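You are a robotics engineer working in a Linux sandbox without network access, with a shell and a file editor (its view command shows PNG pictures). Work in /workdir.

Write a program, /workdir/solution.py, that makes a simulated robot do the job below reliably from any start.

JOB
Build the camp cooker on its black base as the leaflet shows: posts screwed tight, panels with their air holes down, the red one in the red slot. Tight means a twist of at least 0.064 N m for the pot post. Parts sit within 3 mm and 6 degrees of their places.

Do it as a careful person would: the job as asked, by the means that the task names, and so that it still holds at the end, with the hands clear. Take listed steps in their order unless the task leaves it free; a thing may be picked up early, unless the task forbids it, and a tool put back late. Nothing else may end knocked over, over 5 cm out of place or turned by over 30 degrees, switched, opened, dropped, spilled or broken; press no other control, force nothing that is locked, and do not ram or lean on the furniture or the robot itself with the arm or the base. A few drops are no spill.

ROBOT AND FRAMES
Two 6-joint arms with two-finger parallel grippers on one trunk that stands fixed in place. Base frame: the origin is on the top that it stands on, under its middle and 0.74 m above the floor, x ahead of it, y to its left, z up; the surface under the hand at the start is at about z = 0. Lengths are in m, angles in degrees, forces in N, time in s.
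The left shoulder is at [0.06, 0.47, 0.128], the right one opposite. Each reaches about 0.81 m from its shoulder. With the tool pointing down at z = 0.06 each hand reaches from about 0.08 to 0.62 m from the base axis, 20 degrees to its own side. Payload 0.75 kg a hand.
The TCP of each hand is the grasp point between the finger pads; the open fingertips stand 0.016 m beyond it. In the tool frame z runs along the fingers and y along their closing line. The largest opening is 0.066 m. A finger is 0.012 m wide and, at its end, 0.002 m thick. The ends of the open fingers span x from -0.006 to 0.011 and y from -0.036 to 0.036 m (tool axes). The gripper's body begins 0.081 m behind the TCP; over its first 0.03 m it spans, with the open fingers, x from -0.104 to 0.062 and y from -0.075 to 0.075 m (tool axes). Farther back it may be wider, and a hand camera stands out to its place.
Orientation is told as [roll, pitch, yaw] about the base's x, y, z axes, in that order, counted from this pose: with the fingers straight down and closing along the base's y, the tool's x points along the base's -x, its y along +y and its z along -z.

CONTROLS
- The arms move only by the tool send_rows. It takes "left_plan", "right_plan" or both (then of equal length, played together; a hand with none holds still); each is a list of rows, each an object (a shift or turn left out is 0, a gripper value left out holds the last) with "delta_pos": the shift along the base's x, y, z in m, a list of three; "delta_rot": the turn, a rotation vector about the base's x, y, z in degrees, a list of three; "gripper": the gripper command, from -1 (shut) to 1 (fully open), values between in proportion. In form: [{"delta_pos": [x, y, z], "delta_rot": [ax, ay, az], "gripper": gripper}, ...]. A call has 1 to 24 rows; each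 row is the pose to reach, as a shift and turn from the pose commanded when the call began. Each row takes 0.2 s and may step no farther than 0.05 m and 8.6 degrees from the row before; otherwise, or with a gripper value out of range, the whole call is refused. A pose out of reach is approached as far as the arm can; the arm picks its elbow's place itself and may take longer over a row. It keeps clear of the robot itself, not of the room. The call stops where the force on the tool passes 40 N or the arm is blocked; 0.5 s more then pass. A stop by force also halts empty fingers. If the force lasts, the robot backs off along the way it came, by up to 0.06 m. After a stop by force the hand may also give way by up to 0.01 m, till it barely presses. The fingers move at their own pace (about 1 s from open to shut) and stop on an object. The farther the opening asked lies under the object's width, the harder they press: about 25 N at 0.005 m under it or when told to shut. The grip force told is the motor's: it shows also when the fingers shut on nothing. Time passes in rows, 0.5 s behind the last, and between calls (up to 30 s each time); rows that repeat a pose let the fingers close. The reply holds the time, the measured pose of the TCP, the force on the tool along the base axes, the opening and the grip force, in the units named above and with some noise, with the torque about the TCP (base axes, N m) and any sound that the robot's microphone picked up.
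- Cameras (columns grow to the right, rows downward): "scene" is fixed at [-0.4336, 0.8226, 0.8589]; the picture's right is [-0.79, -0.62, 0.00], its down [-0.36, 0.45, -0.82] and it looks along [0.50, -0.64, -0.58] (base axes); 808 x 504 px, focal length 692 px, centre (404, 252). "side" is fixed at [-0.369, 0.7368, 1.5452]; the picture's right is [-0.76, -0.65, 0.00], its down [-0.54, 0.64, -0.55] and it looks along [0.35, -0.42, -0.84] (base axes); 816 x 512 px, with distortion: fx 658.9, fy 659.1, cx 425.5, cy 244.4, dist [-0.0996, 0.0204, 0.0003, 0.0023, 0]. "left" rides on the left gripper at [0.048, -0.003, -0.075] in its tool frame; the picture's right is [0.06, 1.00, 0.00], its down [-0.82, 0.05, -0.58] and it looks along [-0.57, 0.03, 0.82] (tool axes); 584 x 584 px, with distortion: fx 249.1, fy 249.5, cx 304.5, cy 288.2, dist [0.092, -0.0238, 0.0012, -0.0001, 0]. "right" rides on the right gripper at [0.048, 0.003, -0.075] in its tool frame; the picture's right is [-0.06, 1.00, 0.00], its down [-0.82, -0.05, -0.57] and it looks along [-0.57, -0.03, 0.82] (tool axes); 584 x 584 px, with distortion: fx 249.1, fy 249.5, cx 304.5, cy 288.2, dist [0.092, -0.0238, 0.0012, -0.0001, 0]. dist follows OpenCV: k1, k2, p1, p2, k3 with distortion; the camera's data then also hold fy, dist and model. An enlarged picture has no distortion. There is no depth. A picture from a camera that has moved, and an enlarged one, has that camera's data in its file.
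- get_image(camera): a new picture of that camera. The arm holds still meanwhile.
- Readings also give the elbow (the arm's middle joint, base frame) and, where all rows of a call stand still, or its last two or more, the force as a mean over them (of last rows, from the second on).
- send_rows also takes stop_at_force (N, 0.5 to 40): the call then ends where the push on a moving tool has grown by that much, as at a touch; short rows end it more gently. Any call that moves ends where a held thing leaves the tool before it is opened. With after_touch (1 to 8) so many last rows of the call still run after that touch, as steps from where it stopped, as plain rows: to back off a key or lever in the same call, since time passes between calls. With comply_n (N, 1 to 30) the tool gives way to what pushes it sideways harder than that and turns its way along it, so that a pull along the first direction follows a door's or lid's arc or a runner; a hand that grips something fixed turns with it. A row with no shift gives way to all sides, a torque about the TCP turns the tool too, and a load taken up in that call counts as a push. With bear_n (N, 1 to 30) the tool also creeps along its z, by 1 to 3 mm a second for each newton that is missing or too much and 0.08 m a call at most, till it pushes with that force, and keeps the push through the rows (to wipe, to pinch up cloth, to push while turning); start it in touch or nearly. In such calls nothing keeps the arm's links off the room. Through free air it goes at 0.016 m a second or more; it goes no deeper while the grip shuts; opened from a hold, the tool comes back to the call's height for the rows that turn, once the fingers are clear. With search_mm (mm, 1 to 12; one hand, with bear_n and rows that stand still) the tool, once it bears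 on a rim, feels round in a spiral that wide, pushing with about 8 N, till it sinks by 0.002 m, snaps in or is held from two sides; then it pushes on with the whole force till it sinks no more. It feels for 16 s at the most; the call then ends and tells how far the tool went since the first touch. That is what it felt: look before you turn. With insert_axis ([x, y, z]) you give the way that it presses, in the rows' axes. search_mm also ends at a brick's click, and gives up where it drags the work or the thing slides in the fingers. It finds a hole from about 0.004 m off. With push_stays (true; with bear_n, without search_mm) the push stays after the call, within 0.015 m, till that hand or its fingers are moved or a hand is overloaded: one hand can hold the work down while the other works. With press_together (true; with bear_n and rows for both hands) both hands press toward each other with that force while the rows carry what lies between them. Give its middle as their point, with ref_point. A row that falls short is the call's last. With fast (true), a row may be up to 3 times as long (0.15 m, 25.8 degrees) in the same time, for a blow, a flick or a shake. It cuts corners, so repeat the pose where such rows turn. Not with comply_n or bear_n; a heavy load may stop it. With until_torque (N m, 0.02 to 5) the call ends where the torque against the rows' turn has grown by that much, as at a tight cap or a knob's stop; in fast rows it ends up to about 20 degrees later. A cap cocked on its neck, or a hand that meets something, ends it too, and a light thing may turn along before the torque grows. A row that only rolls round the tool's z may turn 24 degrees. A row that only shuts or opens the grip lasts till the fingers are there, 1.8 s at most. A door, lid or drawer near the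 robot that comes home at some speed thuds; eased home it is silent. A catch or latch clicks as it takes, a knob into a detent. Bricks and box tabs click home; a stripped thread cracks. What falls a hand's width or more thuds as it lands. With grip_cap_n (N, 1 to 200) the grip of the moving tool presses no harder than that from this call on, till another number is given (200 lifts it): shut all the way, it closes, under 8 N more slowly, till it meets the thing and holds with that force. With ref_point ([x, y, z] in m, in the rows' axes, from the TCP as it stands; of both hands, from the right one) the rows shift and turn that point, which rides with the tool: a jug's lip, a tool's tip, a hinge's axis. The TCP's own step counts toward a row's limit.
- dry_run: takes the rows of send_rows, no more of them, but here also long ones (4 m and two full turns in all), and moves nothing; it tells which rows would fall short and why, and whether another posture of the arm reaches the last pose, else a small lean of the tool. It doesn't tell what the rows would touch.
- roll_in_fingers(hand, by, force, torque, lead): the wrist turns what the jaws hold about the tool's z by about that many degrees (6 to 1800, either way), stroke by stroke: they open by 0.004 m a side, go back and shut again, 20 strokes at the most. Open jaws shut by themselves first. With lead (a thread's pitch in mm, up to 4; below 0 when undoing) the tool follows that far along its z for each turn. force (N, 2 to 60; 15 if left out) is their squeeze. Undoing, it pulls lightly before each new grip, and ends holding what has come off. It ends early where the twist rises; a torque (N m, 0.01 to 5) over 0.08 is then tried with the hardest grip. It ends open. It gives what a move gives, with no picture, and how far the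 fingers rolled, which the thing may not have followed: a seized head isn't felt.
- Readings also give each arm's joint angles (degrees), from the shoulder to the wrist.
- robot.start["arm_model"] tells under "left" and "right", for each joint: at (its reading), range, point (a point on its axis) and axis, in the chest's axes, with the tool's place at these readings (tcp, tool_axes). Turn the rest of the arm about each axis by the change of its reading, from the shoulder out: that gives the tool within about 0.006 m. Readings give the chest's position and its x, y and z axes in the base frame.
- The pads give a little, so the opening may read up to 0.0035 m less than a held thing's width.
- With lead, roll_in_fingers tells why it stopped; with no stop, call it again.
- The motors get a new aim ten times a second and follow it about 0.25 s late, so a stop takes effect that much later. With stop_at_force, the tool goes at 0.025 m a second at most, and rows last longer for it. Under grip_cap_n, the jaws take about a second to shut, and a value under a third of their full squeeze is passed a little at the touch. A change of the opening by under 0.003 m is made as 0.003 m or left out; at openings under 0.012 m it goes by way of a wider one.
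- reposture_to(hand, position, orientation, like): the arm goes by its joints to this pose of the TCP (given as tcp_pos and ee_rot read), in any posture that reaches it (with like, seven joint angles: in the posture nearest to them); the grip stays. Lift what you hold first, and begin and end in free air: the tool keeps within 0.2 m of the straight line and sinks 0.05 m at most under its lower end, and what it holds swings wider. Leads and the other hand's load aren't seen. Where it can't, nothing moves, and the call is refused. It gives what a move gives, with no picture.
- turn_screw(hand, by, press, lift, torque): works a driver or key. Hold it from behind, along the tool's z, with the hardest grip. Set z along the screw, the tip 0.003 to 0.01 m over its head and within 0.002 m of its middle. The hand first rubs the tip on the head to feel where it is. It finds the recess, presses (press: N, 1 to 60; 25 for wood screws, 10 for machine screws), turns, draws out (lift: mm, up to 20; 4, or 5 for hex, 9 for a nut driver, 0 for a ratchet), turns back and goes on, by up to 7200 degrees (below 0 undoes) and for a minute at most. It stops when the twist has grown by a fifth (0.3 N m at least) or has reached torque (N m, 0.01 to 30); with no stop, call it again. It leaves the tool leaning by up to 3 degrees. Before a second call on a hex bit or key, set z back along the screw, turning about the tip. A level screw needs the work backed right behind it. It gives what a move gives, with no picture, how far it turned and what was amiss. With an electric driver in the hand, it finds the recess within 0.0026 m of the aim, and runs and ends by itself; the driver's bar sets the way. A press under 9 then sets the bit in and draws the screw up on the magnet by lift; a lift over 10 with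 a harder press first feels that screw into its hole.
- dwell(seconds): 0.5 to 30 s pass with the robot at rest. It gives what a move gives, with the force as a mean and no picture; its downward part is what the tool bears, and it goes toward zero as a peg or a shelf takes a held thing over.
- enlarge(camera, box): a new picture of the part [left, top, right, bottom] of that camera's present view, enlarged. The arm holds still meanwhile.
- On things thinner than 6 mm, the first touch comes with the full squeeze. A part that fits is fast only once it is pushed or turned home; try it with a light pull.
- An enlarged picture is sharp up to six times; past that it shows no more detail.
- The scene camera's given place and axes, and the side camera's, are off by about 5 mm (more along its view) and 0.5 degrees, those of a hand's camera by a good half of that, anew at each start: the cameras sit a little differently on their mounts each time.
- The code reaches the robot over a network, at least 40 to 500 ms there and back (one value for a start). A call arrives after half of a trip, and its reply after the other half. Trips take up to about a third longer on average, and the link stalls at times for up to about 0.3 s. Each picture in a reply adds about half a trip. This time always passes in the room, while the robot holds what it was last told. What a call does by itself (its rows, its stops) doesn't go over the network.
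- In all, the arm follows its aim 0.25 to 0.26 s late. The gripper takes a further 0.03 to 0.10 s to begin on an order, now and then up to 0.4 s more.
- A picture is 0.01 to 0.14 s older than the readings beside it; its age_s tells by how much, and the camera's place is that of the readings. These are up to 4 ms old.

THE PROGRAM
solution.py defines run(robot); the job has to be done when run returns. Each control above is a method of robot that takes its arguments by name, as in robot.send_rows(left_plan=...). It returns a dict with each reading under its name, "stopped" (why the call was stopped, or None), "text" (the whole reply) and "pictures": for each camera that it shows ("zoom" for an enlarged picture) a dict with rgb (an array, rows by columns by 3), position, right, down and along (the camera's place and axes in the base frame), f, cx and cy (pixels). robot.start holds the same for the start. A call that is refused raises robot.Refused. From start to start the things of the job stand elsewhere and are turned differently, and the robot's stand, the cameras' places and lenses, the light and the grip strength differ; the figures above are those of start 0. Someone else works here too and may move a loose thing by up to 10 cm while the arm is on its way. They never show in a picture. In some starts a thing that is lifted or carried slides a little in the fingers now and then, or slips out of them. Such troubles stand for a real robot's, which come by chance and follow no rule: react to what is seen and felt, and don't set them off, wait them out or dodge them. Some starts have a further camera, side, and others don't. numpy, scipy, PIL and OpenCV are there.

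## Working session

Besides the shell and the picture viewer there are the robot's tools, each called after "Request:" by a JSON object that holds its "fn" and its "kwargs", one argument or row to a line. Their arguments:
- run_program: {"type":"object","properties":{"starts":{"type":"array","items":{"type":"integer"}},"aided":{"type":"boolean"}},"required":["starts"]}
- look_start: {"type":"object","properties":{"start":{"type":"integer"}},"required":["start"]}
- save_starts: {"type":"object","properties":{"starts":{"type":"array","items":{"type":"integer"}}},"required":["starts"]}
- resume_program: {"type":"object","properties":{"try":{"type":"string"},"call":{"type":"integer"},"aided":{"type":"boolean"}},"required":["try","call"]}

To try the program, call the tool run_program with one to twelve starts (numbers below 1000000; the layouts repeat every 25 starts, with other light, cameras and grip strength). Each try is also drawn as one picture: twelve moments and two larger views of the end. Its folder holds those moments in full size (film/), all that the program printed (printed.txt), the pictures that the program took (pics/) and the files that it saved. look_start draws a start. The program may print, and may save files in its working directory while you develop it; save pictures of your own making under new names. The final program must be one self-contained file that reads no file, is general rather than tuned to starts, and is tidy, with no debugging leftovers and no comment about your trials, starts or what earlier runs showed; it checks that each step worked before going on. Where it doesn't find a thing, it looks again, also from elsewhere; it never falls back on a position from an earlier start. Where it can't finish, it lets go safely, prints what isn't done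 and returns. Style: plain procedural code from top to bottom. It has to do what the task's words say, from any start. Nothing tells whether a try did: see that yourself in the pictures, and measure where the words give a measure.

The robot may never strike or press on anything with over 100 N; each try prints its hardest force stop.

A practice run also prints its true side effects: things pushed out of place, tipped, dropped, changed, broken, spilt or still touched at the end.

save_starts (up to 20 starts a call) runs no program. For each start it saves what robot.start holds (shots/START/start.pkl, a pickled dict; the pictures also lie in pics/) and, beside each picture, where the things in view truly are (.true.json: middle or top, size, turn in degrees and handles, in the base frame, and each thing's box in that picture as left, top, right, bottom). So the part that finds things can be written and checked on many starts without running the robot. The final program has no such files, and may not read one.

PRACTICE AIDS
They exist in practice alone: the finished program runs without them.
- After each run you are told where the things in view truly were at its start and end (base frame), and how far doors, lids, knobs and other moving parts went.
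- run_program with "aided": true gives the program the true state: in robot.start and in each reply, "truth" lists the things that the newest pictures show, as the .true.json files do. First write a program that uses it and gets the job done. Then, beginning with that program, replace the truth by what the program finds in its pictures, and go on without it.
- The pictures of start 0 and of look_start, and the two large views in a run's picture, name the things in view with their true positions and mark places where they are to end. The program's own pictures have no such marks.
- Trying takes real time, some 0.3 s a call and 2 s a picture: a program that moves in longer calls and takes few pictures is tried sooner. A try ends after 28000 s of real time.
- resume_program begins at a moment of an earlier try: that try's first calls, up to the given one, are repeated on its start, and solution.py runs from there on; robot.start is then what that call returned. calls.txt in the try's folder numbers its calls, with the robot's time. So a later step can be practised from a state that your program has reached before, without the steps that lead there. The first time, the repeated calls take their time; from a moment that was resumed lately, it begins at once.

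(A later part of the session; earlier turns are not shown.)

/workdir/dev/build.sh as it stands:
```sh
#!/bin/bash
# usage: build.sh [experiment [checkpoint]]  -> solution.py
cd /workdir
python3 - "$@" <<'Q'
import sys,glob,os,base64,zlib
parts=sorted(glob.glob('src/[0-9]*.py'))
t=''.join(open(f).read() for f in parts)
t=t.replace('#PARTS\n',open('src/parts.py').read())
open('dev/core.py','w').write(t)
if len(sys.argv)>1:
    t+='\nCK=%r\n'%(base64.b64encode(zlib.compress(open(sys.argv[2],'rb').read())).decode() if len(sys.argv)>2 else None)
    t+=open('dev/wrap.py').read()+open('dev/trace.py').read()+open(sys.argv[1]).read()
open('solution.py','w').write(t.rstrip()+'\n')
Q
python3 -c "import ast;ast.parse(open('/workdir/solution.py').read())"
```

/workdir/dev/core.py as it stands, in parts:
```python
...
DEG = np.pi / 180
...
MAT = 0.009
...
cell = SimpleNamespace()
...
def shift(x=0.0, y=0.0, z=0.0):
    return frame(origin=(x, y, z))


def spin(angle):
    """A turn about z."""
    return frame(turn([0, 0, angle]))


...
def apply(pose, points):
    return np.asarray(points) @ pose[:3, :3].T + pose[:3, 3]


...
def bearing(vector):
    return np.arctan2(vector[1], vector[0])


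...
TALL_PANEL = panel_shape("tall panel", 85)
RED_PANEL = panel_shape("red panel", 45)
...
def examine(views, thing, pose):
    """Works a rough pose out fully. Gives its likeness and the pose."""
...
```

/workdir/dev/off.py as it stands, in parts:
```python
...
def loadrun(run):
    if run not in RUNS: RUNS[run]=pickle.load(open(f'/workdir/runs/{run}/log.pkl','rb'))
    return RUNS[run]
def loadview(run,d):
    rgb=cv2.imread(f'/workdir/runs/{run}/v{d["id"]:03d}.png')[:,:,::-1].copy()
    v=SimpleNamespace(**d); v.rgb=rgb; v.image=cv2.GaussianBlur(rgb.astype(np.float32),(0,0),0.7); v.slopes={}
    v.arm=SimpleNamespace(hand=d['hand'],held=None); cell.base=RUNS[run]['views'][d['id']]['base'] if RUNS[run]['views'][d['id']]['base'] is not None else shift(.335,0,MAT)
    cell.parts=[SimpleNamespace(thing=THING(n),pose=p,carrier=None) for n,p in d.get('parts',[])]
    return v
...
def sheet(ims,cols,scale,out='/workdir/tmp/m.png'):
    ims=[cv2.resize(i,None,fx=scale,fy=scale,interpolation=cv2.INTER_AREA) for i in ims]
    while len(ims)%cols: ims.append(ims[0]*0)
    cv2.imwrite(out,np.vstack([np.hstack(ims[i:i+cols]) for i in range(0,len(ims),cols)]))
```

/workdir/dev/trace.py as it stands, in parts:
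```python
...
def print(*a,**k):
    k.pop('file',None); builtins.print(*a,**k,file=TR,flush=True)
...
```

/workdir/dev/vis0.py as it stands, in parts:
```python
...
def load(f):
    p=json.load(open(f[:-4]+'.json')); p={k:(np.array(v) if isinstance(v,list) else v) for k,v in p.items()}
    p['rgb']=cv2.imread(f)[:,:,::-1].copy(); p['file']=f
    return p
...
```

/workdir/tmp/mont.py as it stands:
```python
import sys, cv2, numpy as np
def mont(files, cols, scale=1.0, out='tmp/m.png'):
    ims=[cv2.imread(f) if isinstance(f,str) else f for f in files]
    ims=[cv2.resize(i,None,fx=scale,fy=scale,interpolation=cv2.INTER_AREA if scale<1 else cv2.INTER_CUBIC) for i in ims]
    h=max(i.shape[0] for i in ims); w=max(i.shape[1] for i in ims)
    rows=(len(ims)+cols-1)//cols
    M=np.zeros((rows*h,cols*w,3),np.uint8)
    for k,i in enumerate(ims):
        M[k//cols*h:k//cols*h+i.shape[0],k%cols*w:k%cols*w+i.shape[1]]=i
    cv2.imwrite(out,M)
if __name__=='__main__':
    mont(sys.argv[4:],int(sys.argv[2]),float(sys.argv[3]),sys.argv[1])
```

View /workdir/tmp/m.png

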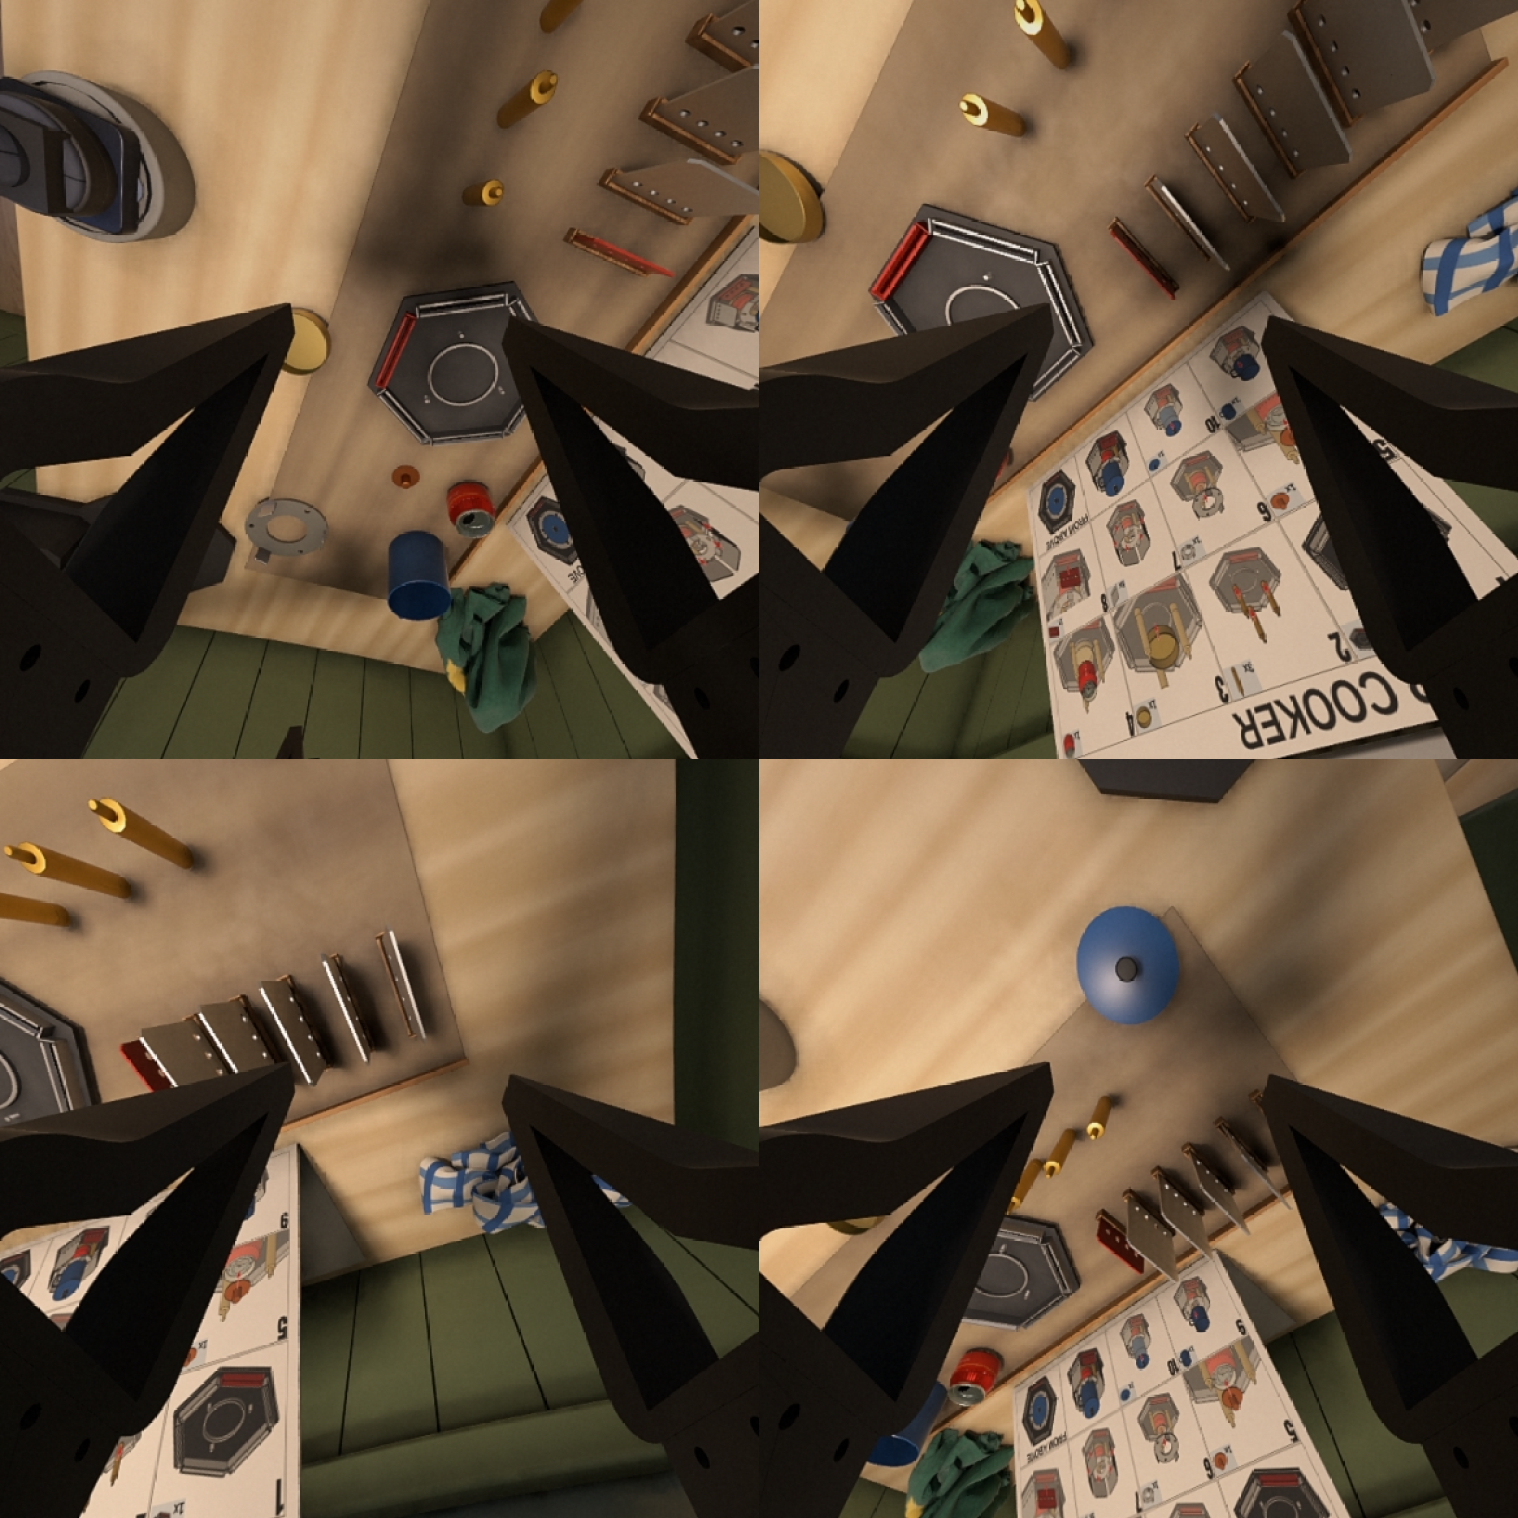

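```bash
cd /workdir && ls shots | head -40; cat dev/planchk.py; python3 - <<'E'
import json,glob
for k in range(25):
    fs=glob.glob(f'/workdir/shots/{k}/pics/*.true.json')
    T={}
    for f in fs:
        d=json.load(open(f))
        for t in (d if isinstance(d,list) else d.get('things',d.get('truth'))):
            T[(t['name'],tuple(t['centre']))]=t
    print(k,[(t['name'][:3],t['centre'][:2],t['yaw']) for t in T.values() if 'panel' in t['name']])
E
```

```text
0
1
10
11
12
13
14
15
16
17
18
19
2
20
21
22
23
24
3
4
5
6
7
8
9
from off import *
import json,time
NAMES={'pot post':POST,'priming pan':PAN,'red can stove':STOVE,'copper filler cover':COVER,'pot ring':RING,'tall windscreen panel':TALL_PANEL,'low windscreen panel':RED_PANEL,'blue brew pot':POT,'blue brew lid':LID}
def setup(k):
    st=pickle.load(open(f'/workdir/shots/{k}/start.pkl','rb')); cell.left,cell.right=cell.arms=[new_arm(st,h) for h in('left','right')]
    T={}
    for f in ('scene','side','left','right'):
        try: J=json.load(open(f'/workdir/shots/{k}/pics/000_{f}.true.json'))
        except FileNotFoundError: continue
        for t in J['things']: T[(t['name'],tuple(t['centre']))]=t
    cell.parts=[]
    for t in T.values():
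        c=t['centre']
        if t['name']=='cooker base': cell.base=shift(c[0],c[1],MAT)
        else:
            th=NAMES[t['name']]; P=shift(c[0],c[1],c[2]-t['size'][2]/2)@spin((t['yaw']+(90 if th is RING else 180 if th is POT else 0))*DEG)
            if th is POT: P=P@shift(0.0145)
            cell.parts.append(SimpleNamespace(thing=th,pose=P,carrier=None))
slot=lambda a: spin(a*DEG)@shift(SLOT_RADIUS,0,PLATE)@spin(90*DEG)
SEATS=[(POST,spin(a*DEG)@shift(STUD_RADIUS,0,PLATE)) for a in(-120,0,120)]+[(PAN,shift(z=PLATE)),(STOVE,shift(z=PLATE+.0024)),(COVER,shift(z=PLATE+.0414)),(RING,shift(z=PLATE+.0695))]+[(TALL_PANEL,slot(a)) for a in(-60,-120,0,60,120)]+[(RED_PANEL,slot(180)),(POT,shift(z=PLATE+.0733)@spin(90*DEG)),(LID,shift(z=PLATE+.135))]
def describe(arm,T,th,w,part):
    q=posture(arm,T); return f'head {bearing(-T[:3,0])/DEG:5.0f} tilt {180-tilt_of(T)/DEG:3.0f} elb {q[2]/DEG:3.0f} roll {q[5]/DEG:4.0f} room {np.sort(clearances(apply(T,hand_points(w)),obstacles(part)))[:3]*1e3}'
if __name__=='__main__':
  for k in sys.argv[1:]:
    setup(k); print('start',k,cell.base[:2,3],len(cell.parts))
    for th,seat in SEATS:
        c=[p for p in cell.parts if p.thing is th and p.carrier is None]
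        if not c: continue
        part=min(c,key=lambda p:p.pose[1,3]); t=time.time(); pl=plan_move(part,seat,cell.arms)
        if pl is None: print(th.name,'NONE')
        else: print(f'{th.name:10s} {pl.arm.hand:5s} cost {pl.cost:5.1f} pick',describe(pl.arm,pl.start@pl.grip,th,th.clear,part),'| put',describe(pl.arm,cell.base@pl.seat@pl.grip,th,min(th.width+.008,WIDEST),part),f'{time.time()-t:.1f}s')
        part.pose,part.carrier=seat,'base'
0 [('low', [0.4, 0.1], 0.0), ('tal', [0.4, 0.148], 0.0), ('tal', [0.4, 0.193], 0.0), ('tal', [0.4, 0.238], 0.0), ('tal', [0.4, 0.283], 0.0), ('tal', [0.4, 0.328], 0.0)]
1 [('low', [0.4, 0.1], 0.0), ('tal', [0.4, 0.147], 0.0), ('tal', [0.4, 0.192], 0.0), ('tal', [0.4, 0.237], 0.0), ('tal', [0.4, 0.282], 0.0), ('tal', [0.4, 0.327], 0.0)]
2 [('low', [0.4, 0.1], 0.0), ('tal', [0.4, 0.147], 0.0), ('tal', [0.4, 0.192], 0.0), ('tal', [0.4, 0.237], 0.0), ('tal', [0.4, 0.282], 0.0), ('tal', [0.4, 0.327], 0.0)]
3 [('low', [0.4, 0.1], 0.0), ('tal', [0.4, 0.148], 0.0), ('tal', [0.4, 0.193], 0.0), ('tal', [0.4, 0.238], 0.0), ('tal', [0.4, 0.283], 0.0), ('tal', [0.4, 0.328], 0.0)]
4 [('low', [0.4, 0.15], 0.0), ('tal', [0.4, 0.198], 0.0), ('tal', [0.4, 0.243], 0.0), ('tal', [0.4, 0.288], 0.0), ('tal', [0.4, 0.333], 0.0), ('tal', [0.4, 0.378], 0.0)]
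5 [('low', [0.4, 0.15], 0.0), ('tal', [0.4, 0.198], 0.0), ('tal', [0.4, 0.243], 0.0), ('tal', [0.4, 0.288], 0.0), ('tal', [0.4, 0.333], 0.0), ('tal', [0.4, 0.378], 0.0)]
6 [('low', [0.4, 0.1], 0.0), ('tal', [0.4, 0.148], 0.0), ('tal', [0.4, 0.193], 0.0), ('tal', [0.4, 0.238], 0.0), ('tal', [0.4, 0.283], 0.0), ('tal', [0.4, 0.328], 0.0)]
7 [('low', [0.4, 0.1], 0.0), ('tal', [0.4, 0.148], 0.0), ('tal', [0.4, 0.193], 0.0), ('tal', [0.4, 0.238], 0.0), ('tal', [0.4, 0.283], 0.0), ('tal', [0.4, 0.328], 0.0)]
8 [('low', [0.4, 0.1], 0.0), ('tal', [0.4, 0.148], 0.0), ('tal', [0.4, 0.193], 0.0), ('tal', [0.4, 0.238], 0.0), ('tal', [0.4, 0.283], 0.0), ('tal', [0.4, 0.328], 0.0)]
9 [('low', [0.4, 0.1], 0.0), ('tal', [0.4, 0.148], 0.0), ('tal', [0.4, 0.193], 0.0), ('tal', [0.4, 0.238], 0.0), ('tal', [0.4, 0.283], 0.0), ('tal', [0.4, 0.328], 0.0)]
10 [('low', [0.4, 0.1], 0.0), ('tal', [0.4, 0.148], 0.0), ('tal', [0.4, 0.193], 0.0), ('tal', [0.4, 0.238], 0.0), ('tal', [0.4, 0.283], 0.0), ('tal', [0.4, 0.328], 0.0)]
11 [('low', [0.4, 0.1], 0.0), ('tal', [0.4, 0.148], 0.0), ('tal', [0.4, 0.193], 0.0), ('tal', [0.4, 0.238], 0.0), ('tal', [0.4, 0.283], 0.0), ('tal', [0.4, 0.328], 0.0)]
12 [('low', [0.4, 0.1], 0.0), ('tal', [0.4, 0.147], 0.0), ('tal', [0.4, 0.192], 0.0), ('tal', [0.4, 0.237], 0.0), ('tal', [0.4, 0.282], 0.0), ('tal', [0.4, 0.327], 0.0)]
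13 [('low', [0.4, 0.15], 0.0), ('tal', [0.4, 0.197], 0.0), ('tal', [0.4, 0.242], 0.0), ('tal', [0.4, 0.287], 0.0), ('tal', [0.4, 0.332], 0.0), ('tal', [0.4, 0.377], 0.0)]
14 [('low', [0.4, 0.1], 0.0), ('tal', [0.4, 0.148], 0.0), ('tal', [0.4, 0.193], 0.0), ('tal', [0.4, 0.238], 0.0), ('tal', [0.4, 0.283], 0.0), ('tal', [0.4, 0.328], 0.0)]
15 [('low', [0.4, 0.1], 0.0), ('tal', [0.4, 0.148], 0.0), ('tal', [0.4, 0.193], 0.0), ('tal', [0.4, 0.238], 0.0), ('tal', [0.4, 0.283], 0.0), ('tal', [0.4, 0.328], 0.0)]
16 [('low', [0.4, 0.1], 0.0), ('tal', [0.4, 0.148], 0.0), ('tal', [0.4, 0.193], 0.0), ('tal', [0.4, 0.238], 0.0), ('tal', [0.4, 0.283], 0.0), ('tal', [0.4, 0.328], 0.0)]
17 [('low', [0.4, 0.1], 0.0), ('tal', [0.4, 0.147], 0.0), ('tal', [0.4, 0.192], 0.0), ('tal', [0.4, 0.237], 0.0), ('tal', [0.4, 0.282], 0.0), ('tal', [0.4, 0.327], 0.0)]
18 [('low', [0.4, 0.15], 0.0), ('tal', [0.4, 0.198], 0.0), ('tal', [0.4, 0.243], 0.0), ('tal', [0.4, 0.288], 0.0), ('tal', [0.4, 0.333], 0.0), ('tal', [0.4, 0.378], 0.0)]
19 [('low', [0.4, 0.1], 0.0), ('tal', [0.4, 0.148], 0.0), ('tal', [0.4, 0.193], 0.0), ('tal', [0.4, 0.238], 0.0), ('tal', [0.4, 0.283], 0.0), ('tal', [0.4, 0.328], 0.0)]
20 [('low', [0.4, 0.1], 0.0), ('tal', [0.4, 0.148], 0.0), ('tal', [0.4, 0.193], 0.0), ('tal', [0.4, 0.238], 0.0), ('tal', [0.4, 0.283], 0.0), ('tal', [0.4, 0.328], 0.0)]
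21 [('low', [0.4, 0.1], 0.0), ('tal', [0.4, 0.148], 0.0), ('tal', [0.4, 0.193], 0.0), ('tal', [0.4, 0.238], 0.0), ('tal', [0.4, 0.283], 0.0), ('tal', [0.4, 0.328], 0.0)]
22 [('low', [0.4, 0.15], 0.0), ('tal', [0.4, 0.198], 0.0), ('tal', [0.4, 0.243], 0.0), ('tal', [0.4, 0.288], 0.0), ('tal', [0.4, 0.333], 0.0), ('tal', [0.4, 0.378], 0.0)]
23 [('low', [0.4, 0.1], 0.0), ('tal', [0.4, 0.148], 0.0), ('tal', [0.4, 0.193], 0.0), ('tal', [0.4, 0.238], 0.0), ('tal', [0.4, 0.283], 0.0), ('tal', [0.4, 0.328], 0.0)]
24 [('low', [0.4, 0.1], 0.0), ('tal', [0.4, 0.148], 0.0), ('tal', [0.4, 0.193], 0.0), ('tal', [0.4, 0.238], 0.0), ('tal', [0.4, 0.283], 0.0), ('tal', [0.4, 0.328], 0.0)]
```

```bash
cd /workdir && cat > tmp/sv2.py <<'E'
import sys; sys.path.insert(0,'/workdir/dev')
from off import *
ims=[]
for s in (103,105,106,109,113,120,123,100):
    run=f'032_start{s}'; d=loadrun(run)
    ids=[i for i,v in d['views'].items() if v['hand']=='left' and v['dist'] is not None and i>19][:4]
    ims+=[cv2.imread(f'/workdir/runs/{run}/v{i:03d}.png')[:400] for i in ids[1:3]]
sheet(ims,4,0.8)
E
python3 tmp/sv2.py
```

```text
(no output)
```

View /workdir/tmp/m.png

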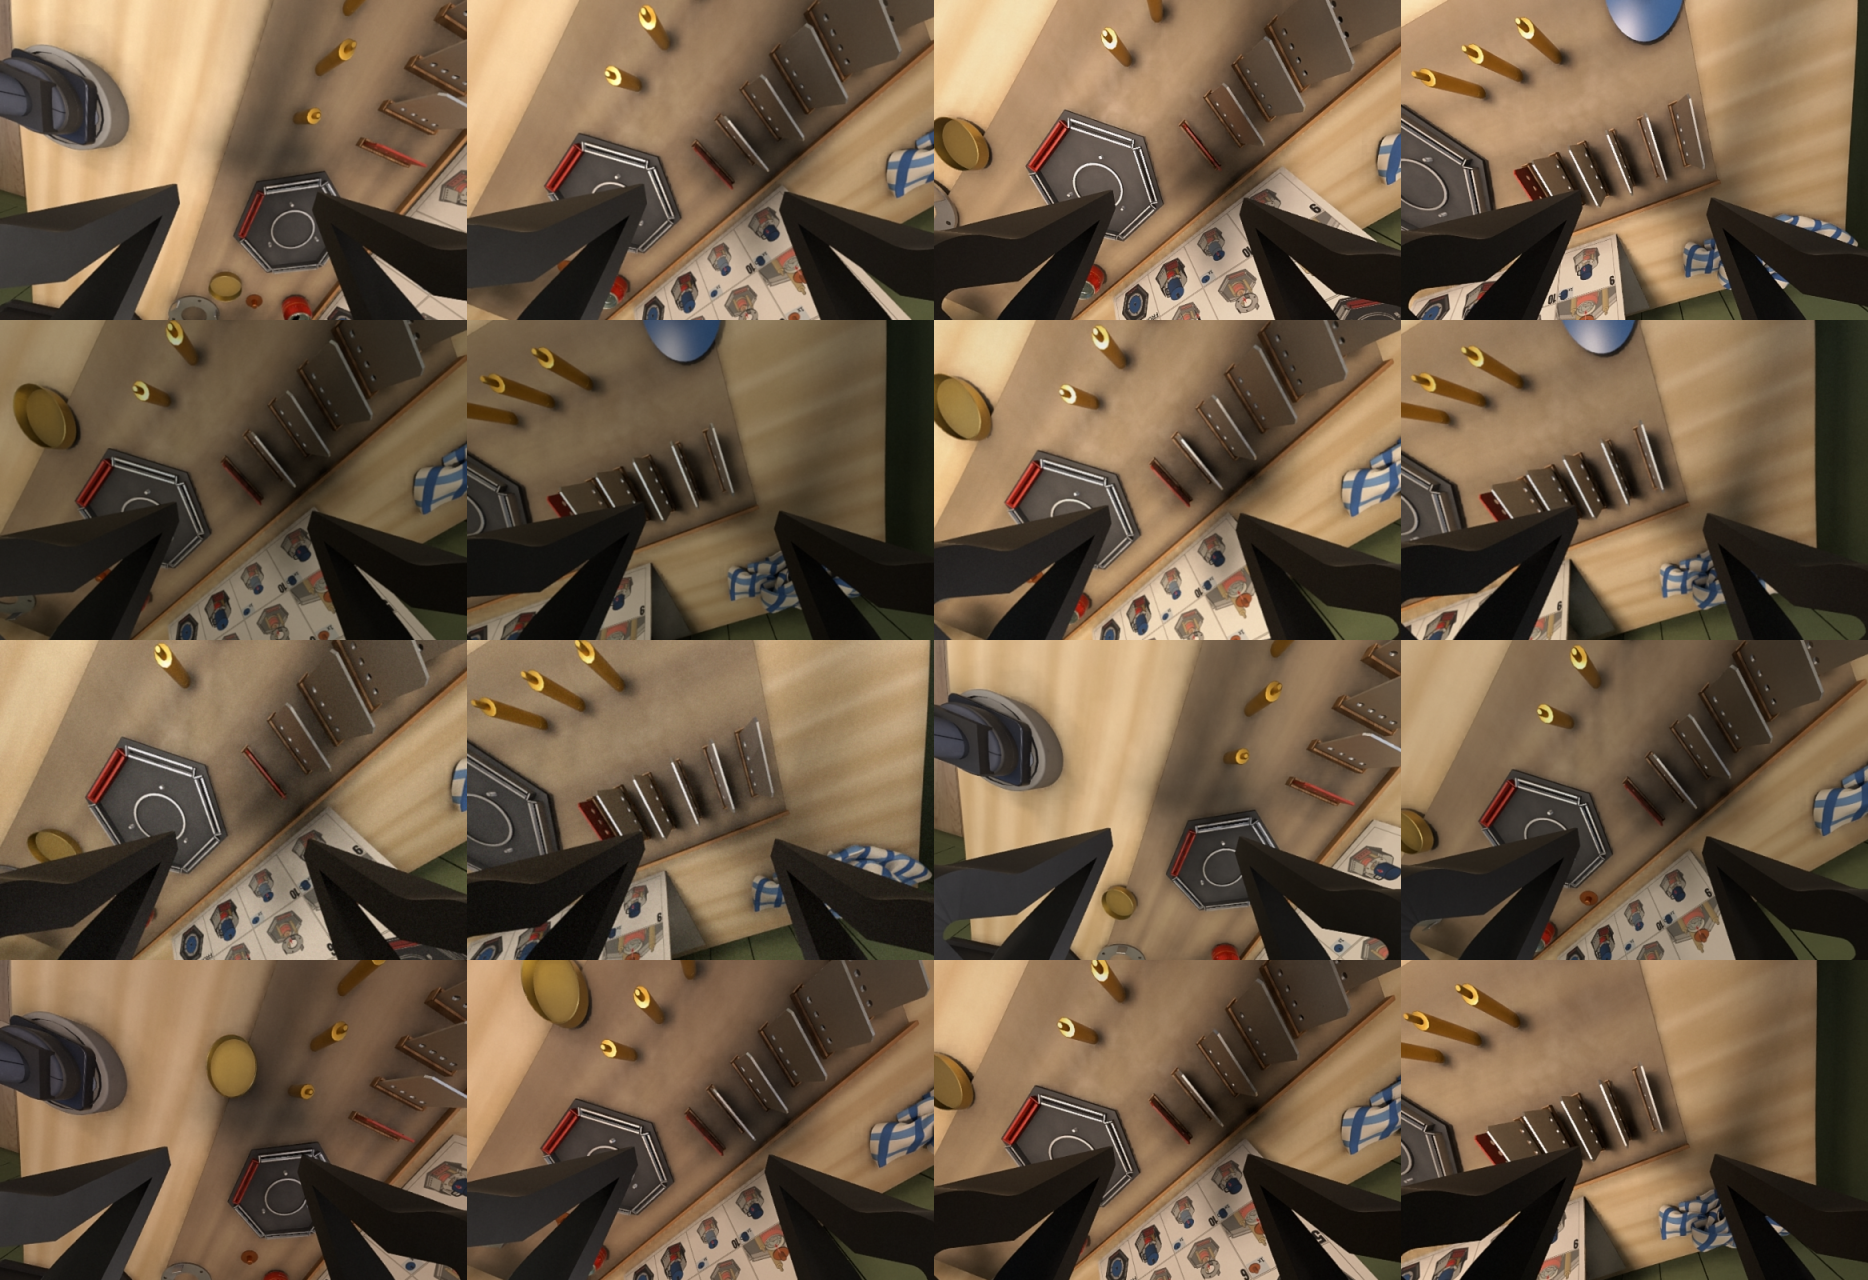

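```bash
cd /workdir && dev/build.sh && cat > tmp/pn.py <<'E'
import sys; sys.path.insert(0,'/workdir/dev')
from off import *
import time
def survey_views(run):
    d=loadrun(run); ids=[]
    for hand in ('right','left'):
        ids+=[i for i,v in d['views'].items() if v['hand']==hand and v['dist'] is not None and i>2][1:5]
    vs=[loadview(run,d['views'][i]) for i in ids]
    cell.parts=[]; return vs,d
if __name__=='__main__':
  for s in (100,103,105,106,109,113,120,123):
    run=f'032_start{s}'; vs,d=survey_views(run)
    T=d['start']['truth']; b=[t for t in T if t['name']=='cooker base'][0]
    W=cell.base@inv(shift(b['centre'][0],b['centre'][1],MAT)@spin((b['yaw']+90)*DEG))
    out=[]
    P=sorted([t for t in T if 'panel' in t['name']],key=lambda t:t['centre'][1])
    y0=P[0]['centre'][1]
    for k in range(-1,7):
        pose=W@shift(0.4,y0+0.045*k,MAT)
        r=[]
        for th in (TALL_PANEL,RED_PANEL):
            m,p=examine(vs,th,pose@shift(y=0.004*(th is TALL_PANEL)))
            top=apply(inv(pose)@p,[0,0,th.top])*1e3
            r.append(f'{m:.2f}({top[0]:.0f},{top[1]:.0f})')
        out.append('/'.join(r))
    print(s,'  '.join(out),flush=True)
E
time python3 tmp/pn.py
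```

```text
100 0.06(3,5)/0.00(22,0)  0.00(-8,8)/0.26(-2,0)  0.32(0,5)/0.00(1,1)  0.36(-0,5)/0.00(-3,-5)  0.37(0,5)/0.00(-2,-5)  0.32(0,5)/0.00(3,-0)  0.38(-0,5)/0.00(1,6)  0.14(22,14)/0.00(12,-10)
103 0.11(-18,-1)/0.09(-14,5)  0.00(-10,6)/0.22(-1,-0)  0.33(1,4)/0.00(3,2)  0.32(1,4)/0.00(-5,-4)  0.39(1,4)/0.00(-1,-6)  0.45(1,5)/0.00(3,-1)  0.39(0,5)/0.00(7,5)  0.17(20,10)/0.00(19,-9)
105 0.05(3,7)/0.00(19,-1)  0.00(-9,-1)/0.26(-1,-0)  0.29(1,4)/0.00(-4,-6)  0.32(2,4)/0.00(-4,-5)  0.37(2,4)/0.00(-0,-1)  0.42(2,4)/0.00(4,6)  0.36(2,5)/0.00(2,-5)  0.13(13,-1)/0.00(20,-1)
106 0.00(4,9)/0.00(15,3)  0.00(-9,8)/0.15(-3,1)  0.33(1,5)/0.00(2,2)  0.27(1,5)/0.00(-8,-7)  0.35(1,5)/0.00(-8,-6)  0.38(1,5)/0.00(5,-0)  0.37(1,5)/0.00(2,5)  0.15(19,10)/0.00(14,-9)
109 0.11(-10,6)/0.00(19,4)  0.00(-7,9)/0.23(-0,-0)  0.34(1,5)/0.00(2,2)  0.37(1,5)/0.00(-2,-6)  0.38(1,5)/0.00(-7,-6)  0.35(1,5)/0.00(2,-0)  0.36(1,5)/0.00(5,2)  0.15(17,3)/0.00(14,-8)
113 0.07(-14,8)/0.00(18,-4)  0.00(-2,-0)/0.28(-0,0)  0.30(0,6)/0.00(-3,-8)  0.38(-0,5)/0.00(-3,-7)  0.37(-0,5)/0.00(7,2)  0.39(-0,5)/0.00(9,2)  0.36(-0,5)/0.00(-2,-7)  0.11(14,-1)/0.00(20,13)
120 0.09(2,7)/0.15(3,12)  0.08(-11,8)/0.19(-2,-0)  0.36(0,5)/0.00(-4,0)  0.35(0,4)/0.00(-8,-8)  0.36(0,4)/0.00(-1,-5)  0.37(0,5)/0.00(6,2)  0.41(0,4)/0.00(8,3)  0.17(19,3)/0.00(15,-7)
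123 0.00(-16,10)/0.00(18,5)  0.00(-10,8)/0.14(-9,0)  0.32(-1,5)/0.00(-2,3)  0.36(0,5)/0.00(-5,-3)  0.30(0,6)/0.00(18,-7)  0.39(0,5)/0.00(16,-1)  0.40(0,5)/0.00(5,4)  0.04(22,10)/0.00(-16,-8)
real	0m21.922s
user	0m21.962s
sys	0m0.385s
```

```bash
cd /workdir && cat > tmp/pn2.py <<'E'
from pn import *
for s in (100,103,105,106,109,113,120,123):
    run=f'032_start{s}'; vs,d=survey_views(run)
    T=d['start']['truth']; b=[t for t in T if t['name']=='cooker base'][0]
    W=cell.base@inv(shift(b['centre'][0],b['centre'][1],MAT)@spin((b['yaw']+90)*DEG))
    out=[]
    P=sorted([t for t in T if 'panel' in t['name']],key=lambda t:t['centre'][1])
    y0=P[0]['centre'][1]
    for k in range(1,6):
        pose=W@shift(0.4,y0+0.045*k,MAT)
        m,p=examine(vs,TALL_PANEL,pose@shift(y=0.004))
        q=inv(pose)@p
        out.append(f'{m:.2f} foot {q[:3,3]*1e3} yaw {bearing(q[:3,0])/DEG:.1f}')
    print(s,[t['tilt'] for t in P],'  '.join(out),flush=True)
E
cd tmp && time python3 pn2.py
```

```text
100 [0, 3, 3, 3, 3, 3] 0.32 foot [0.53 4.21 0.19] yaw -0.3  0.37 foot [0.68 0.29 0.21] yaw -0.1  0.37 foot [ 0.12  0.03 -0.03] yaw -0.1  0.32 foot [-0.4  -7.18  0.81] yaw -0.1  0.38 foot [3.84 7.48 0.49] yaw -0.2
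103 [0, 3, 3, 3, 3, 3] 0.33 foot [ 2.27  6.64 -0.08] yaw -0.4  0.32 foot [ 1.62 -0.34 -0.36] yaw -0.1  0.39 foot [ 1.1  -0.1  -0.23] yaw -0.2  0.45 foot [ 0.53 -3.71  0.17] yaw -0.2  0.38 foot [5.48 8.84 0.35] yaw -0.3
105 [0, 3, 3, 3, 3, 3] 0.29 foot [-3.47  3.93 -1.68] yaw 0.8  0.32 foot [1.08 0.82 0.37] yaw -0.1  0.37 foot [ 0.67 -6.81  0.98] yaw -0.2  0.42 foot [3.23 7.75 2.17] yaw -0.1  0.36 foot [-0.46 -0.21 -0.25] yaw 0.4
106 [0, 3, 3, 3, 3, 3] 0.33 foot [ 2.31  4.23 -0.38] yaw 0.2  0.28 foot [ 2.12  0.92 -0.26] yaw -0.1  0.35 foot [1.45 0.8  0.33] yaw -0.1  0.38 foot [ 0.25 -4.84  0.6 ] yaw -0.1  0.38 foot [4.26 9.14 1.53] yaw -0.1
109 [0, 3, 3, 3, 3, 3] 0.37 foot [ 3.35  1.87 -0.2 ] yaw -0.4  0.38 foot [1.75 0.25 0.26] yaw -0.2  0.38 foot [1.88 0.82 0.49] yaw -0.2  0.32 foot [0.8  0.65 0.27] yaw 0.1  0.37 foot [3.76 7.25 0.06] yaw -0.1
113 [0, 3, 3, 3, 3, 3] 0.30 foot [-3.66  1.86 -3.86] yaw 0.5  0.38 foot [ 0.42  0.43 -0.16] yaw -0.2  0.37 foot [ 0.54 -5.22  0.44] yaw -0.1  0.39 foot [3.12 8.86 0.6 ] yaw -0.3  0.36 foot [-0.44  1.01 -0.99] yaw -0.0
120 [0, 3, 3, 3, 3, 3] 0.36 foot [1.45 4.2  0.64] yaw 0.1  0.35 foot [1.34 0.53 0.33] yaw -0.2  0.36 foot [0.8  0.7  0.46] yaw -0.1  0.37 foot [-0.66 -5.95  0.54] yaw -0.0  0.41 foot [4.   8.3  1.25] yaw -0.2
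123 [0, 3, 3, 3, 3, 3] 0.32 foot [2.05 1.1  2.88] yaw 0.0  0.32 foot [ 0.66  5.46 -0.2 ] yaw -0.0  0.34 foot [0.92 0.59 0.68] yaw -0.2  0.37 foot [-0.19 -5.41  0.85] yaw 0.1  0.40 foot [ 2.43  4.09 -0.29] yaw 0.1
real	0m9.672s
user	0m9.642s
sys	0m0.253s
```

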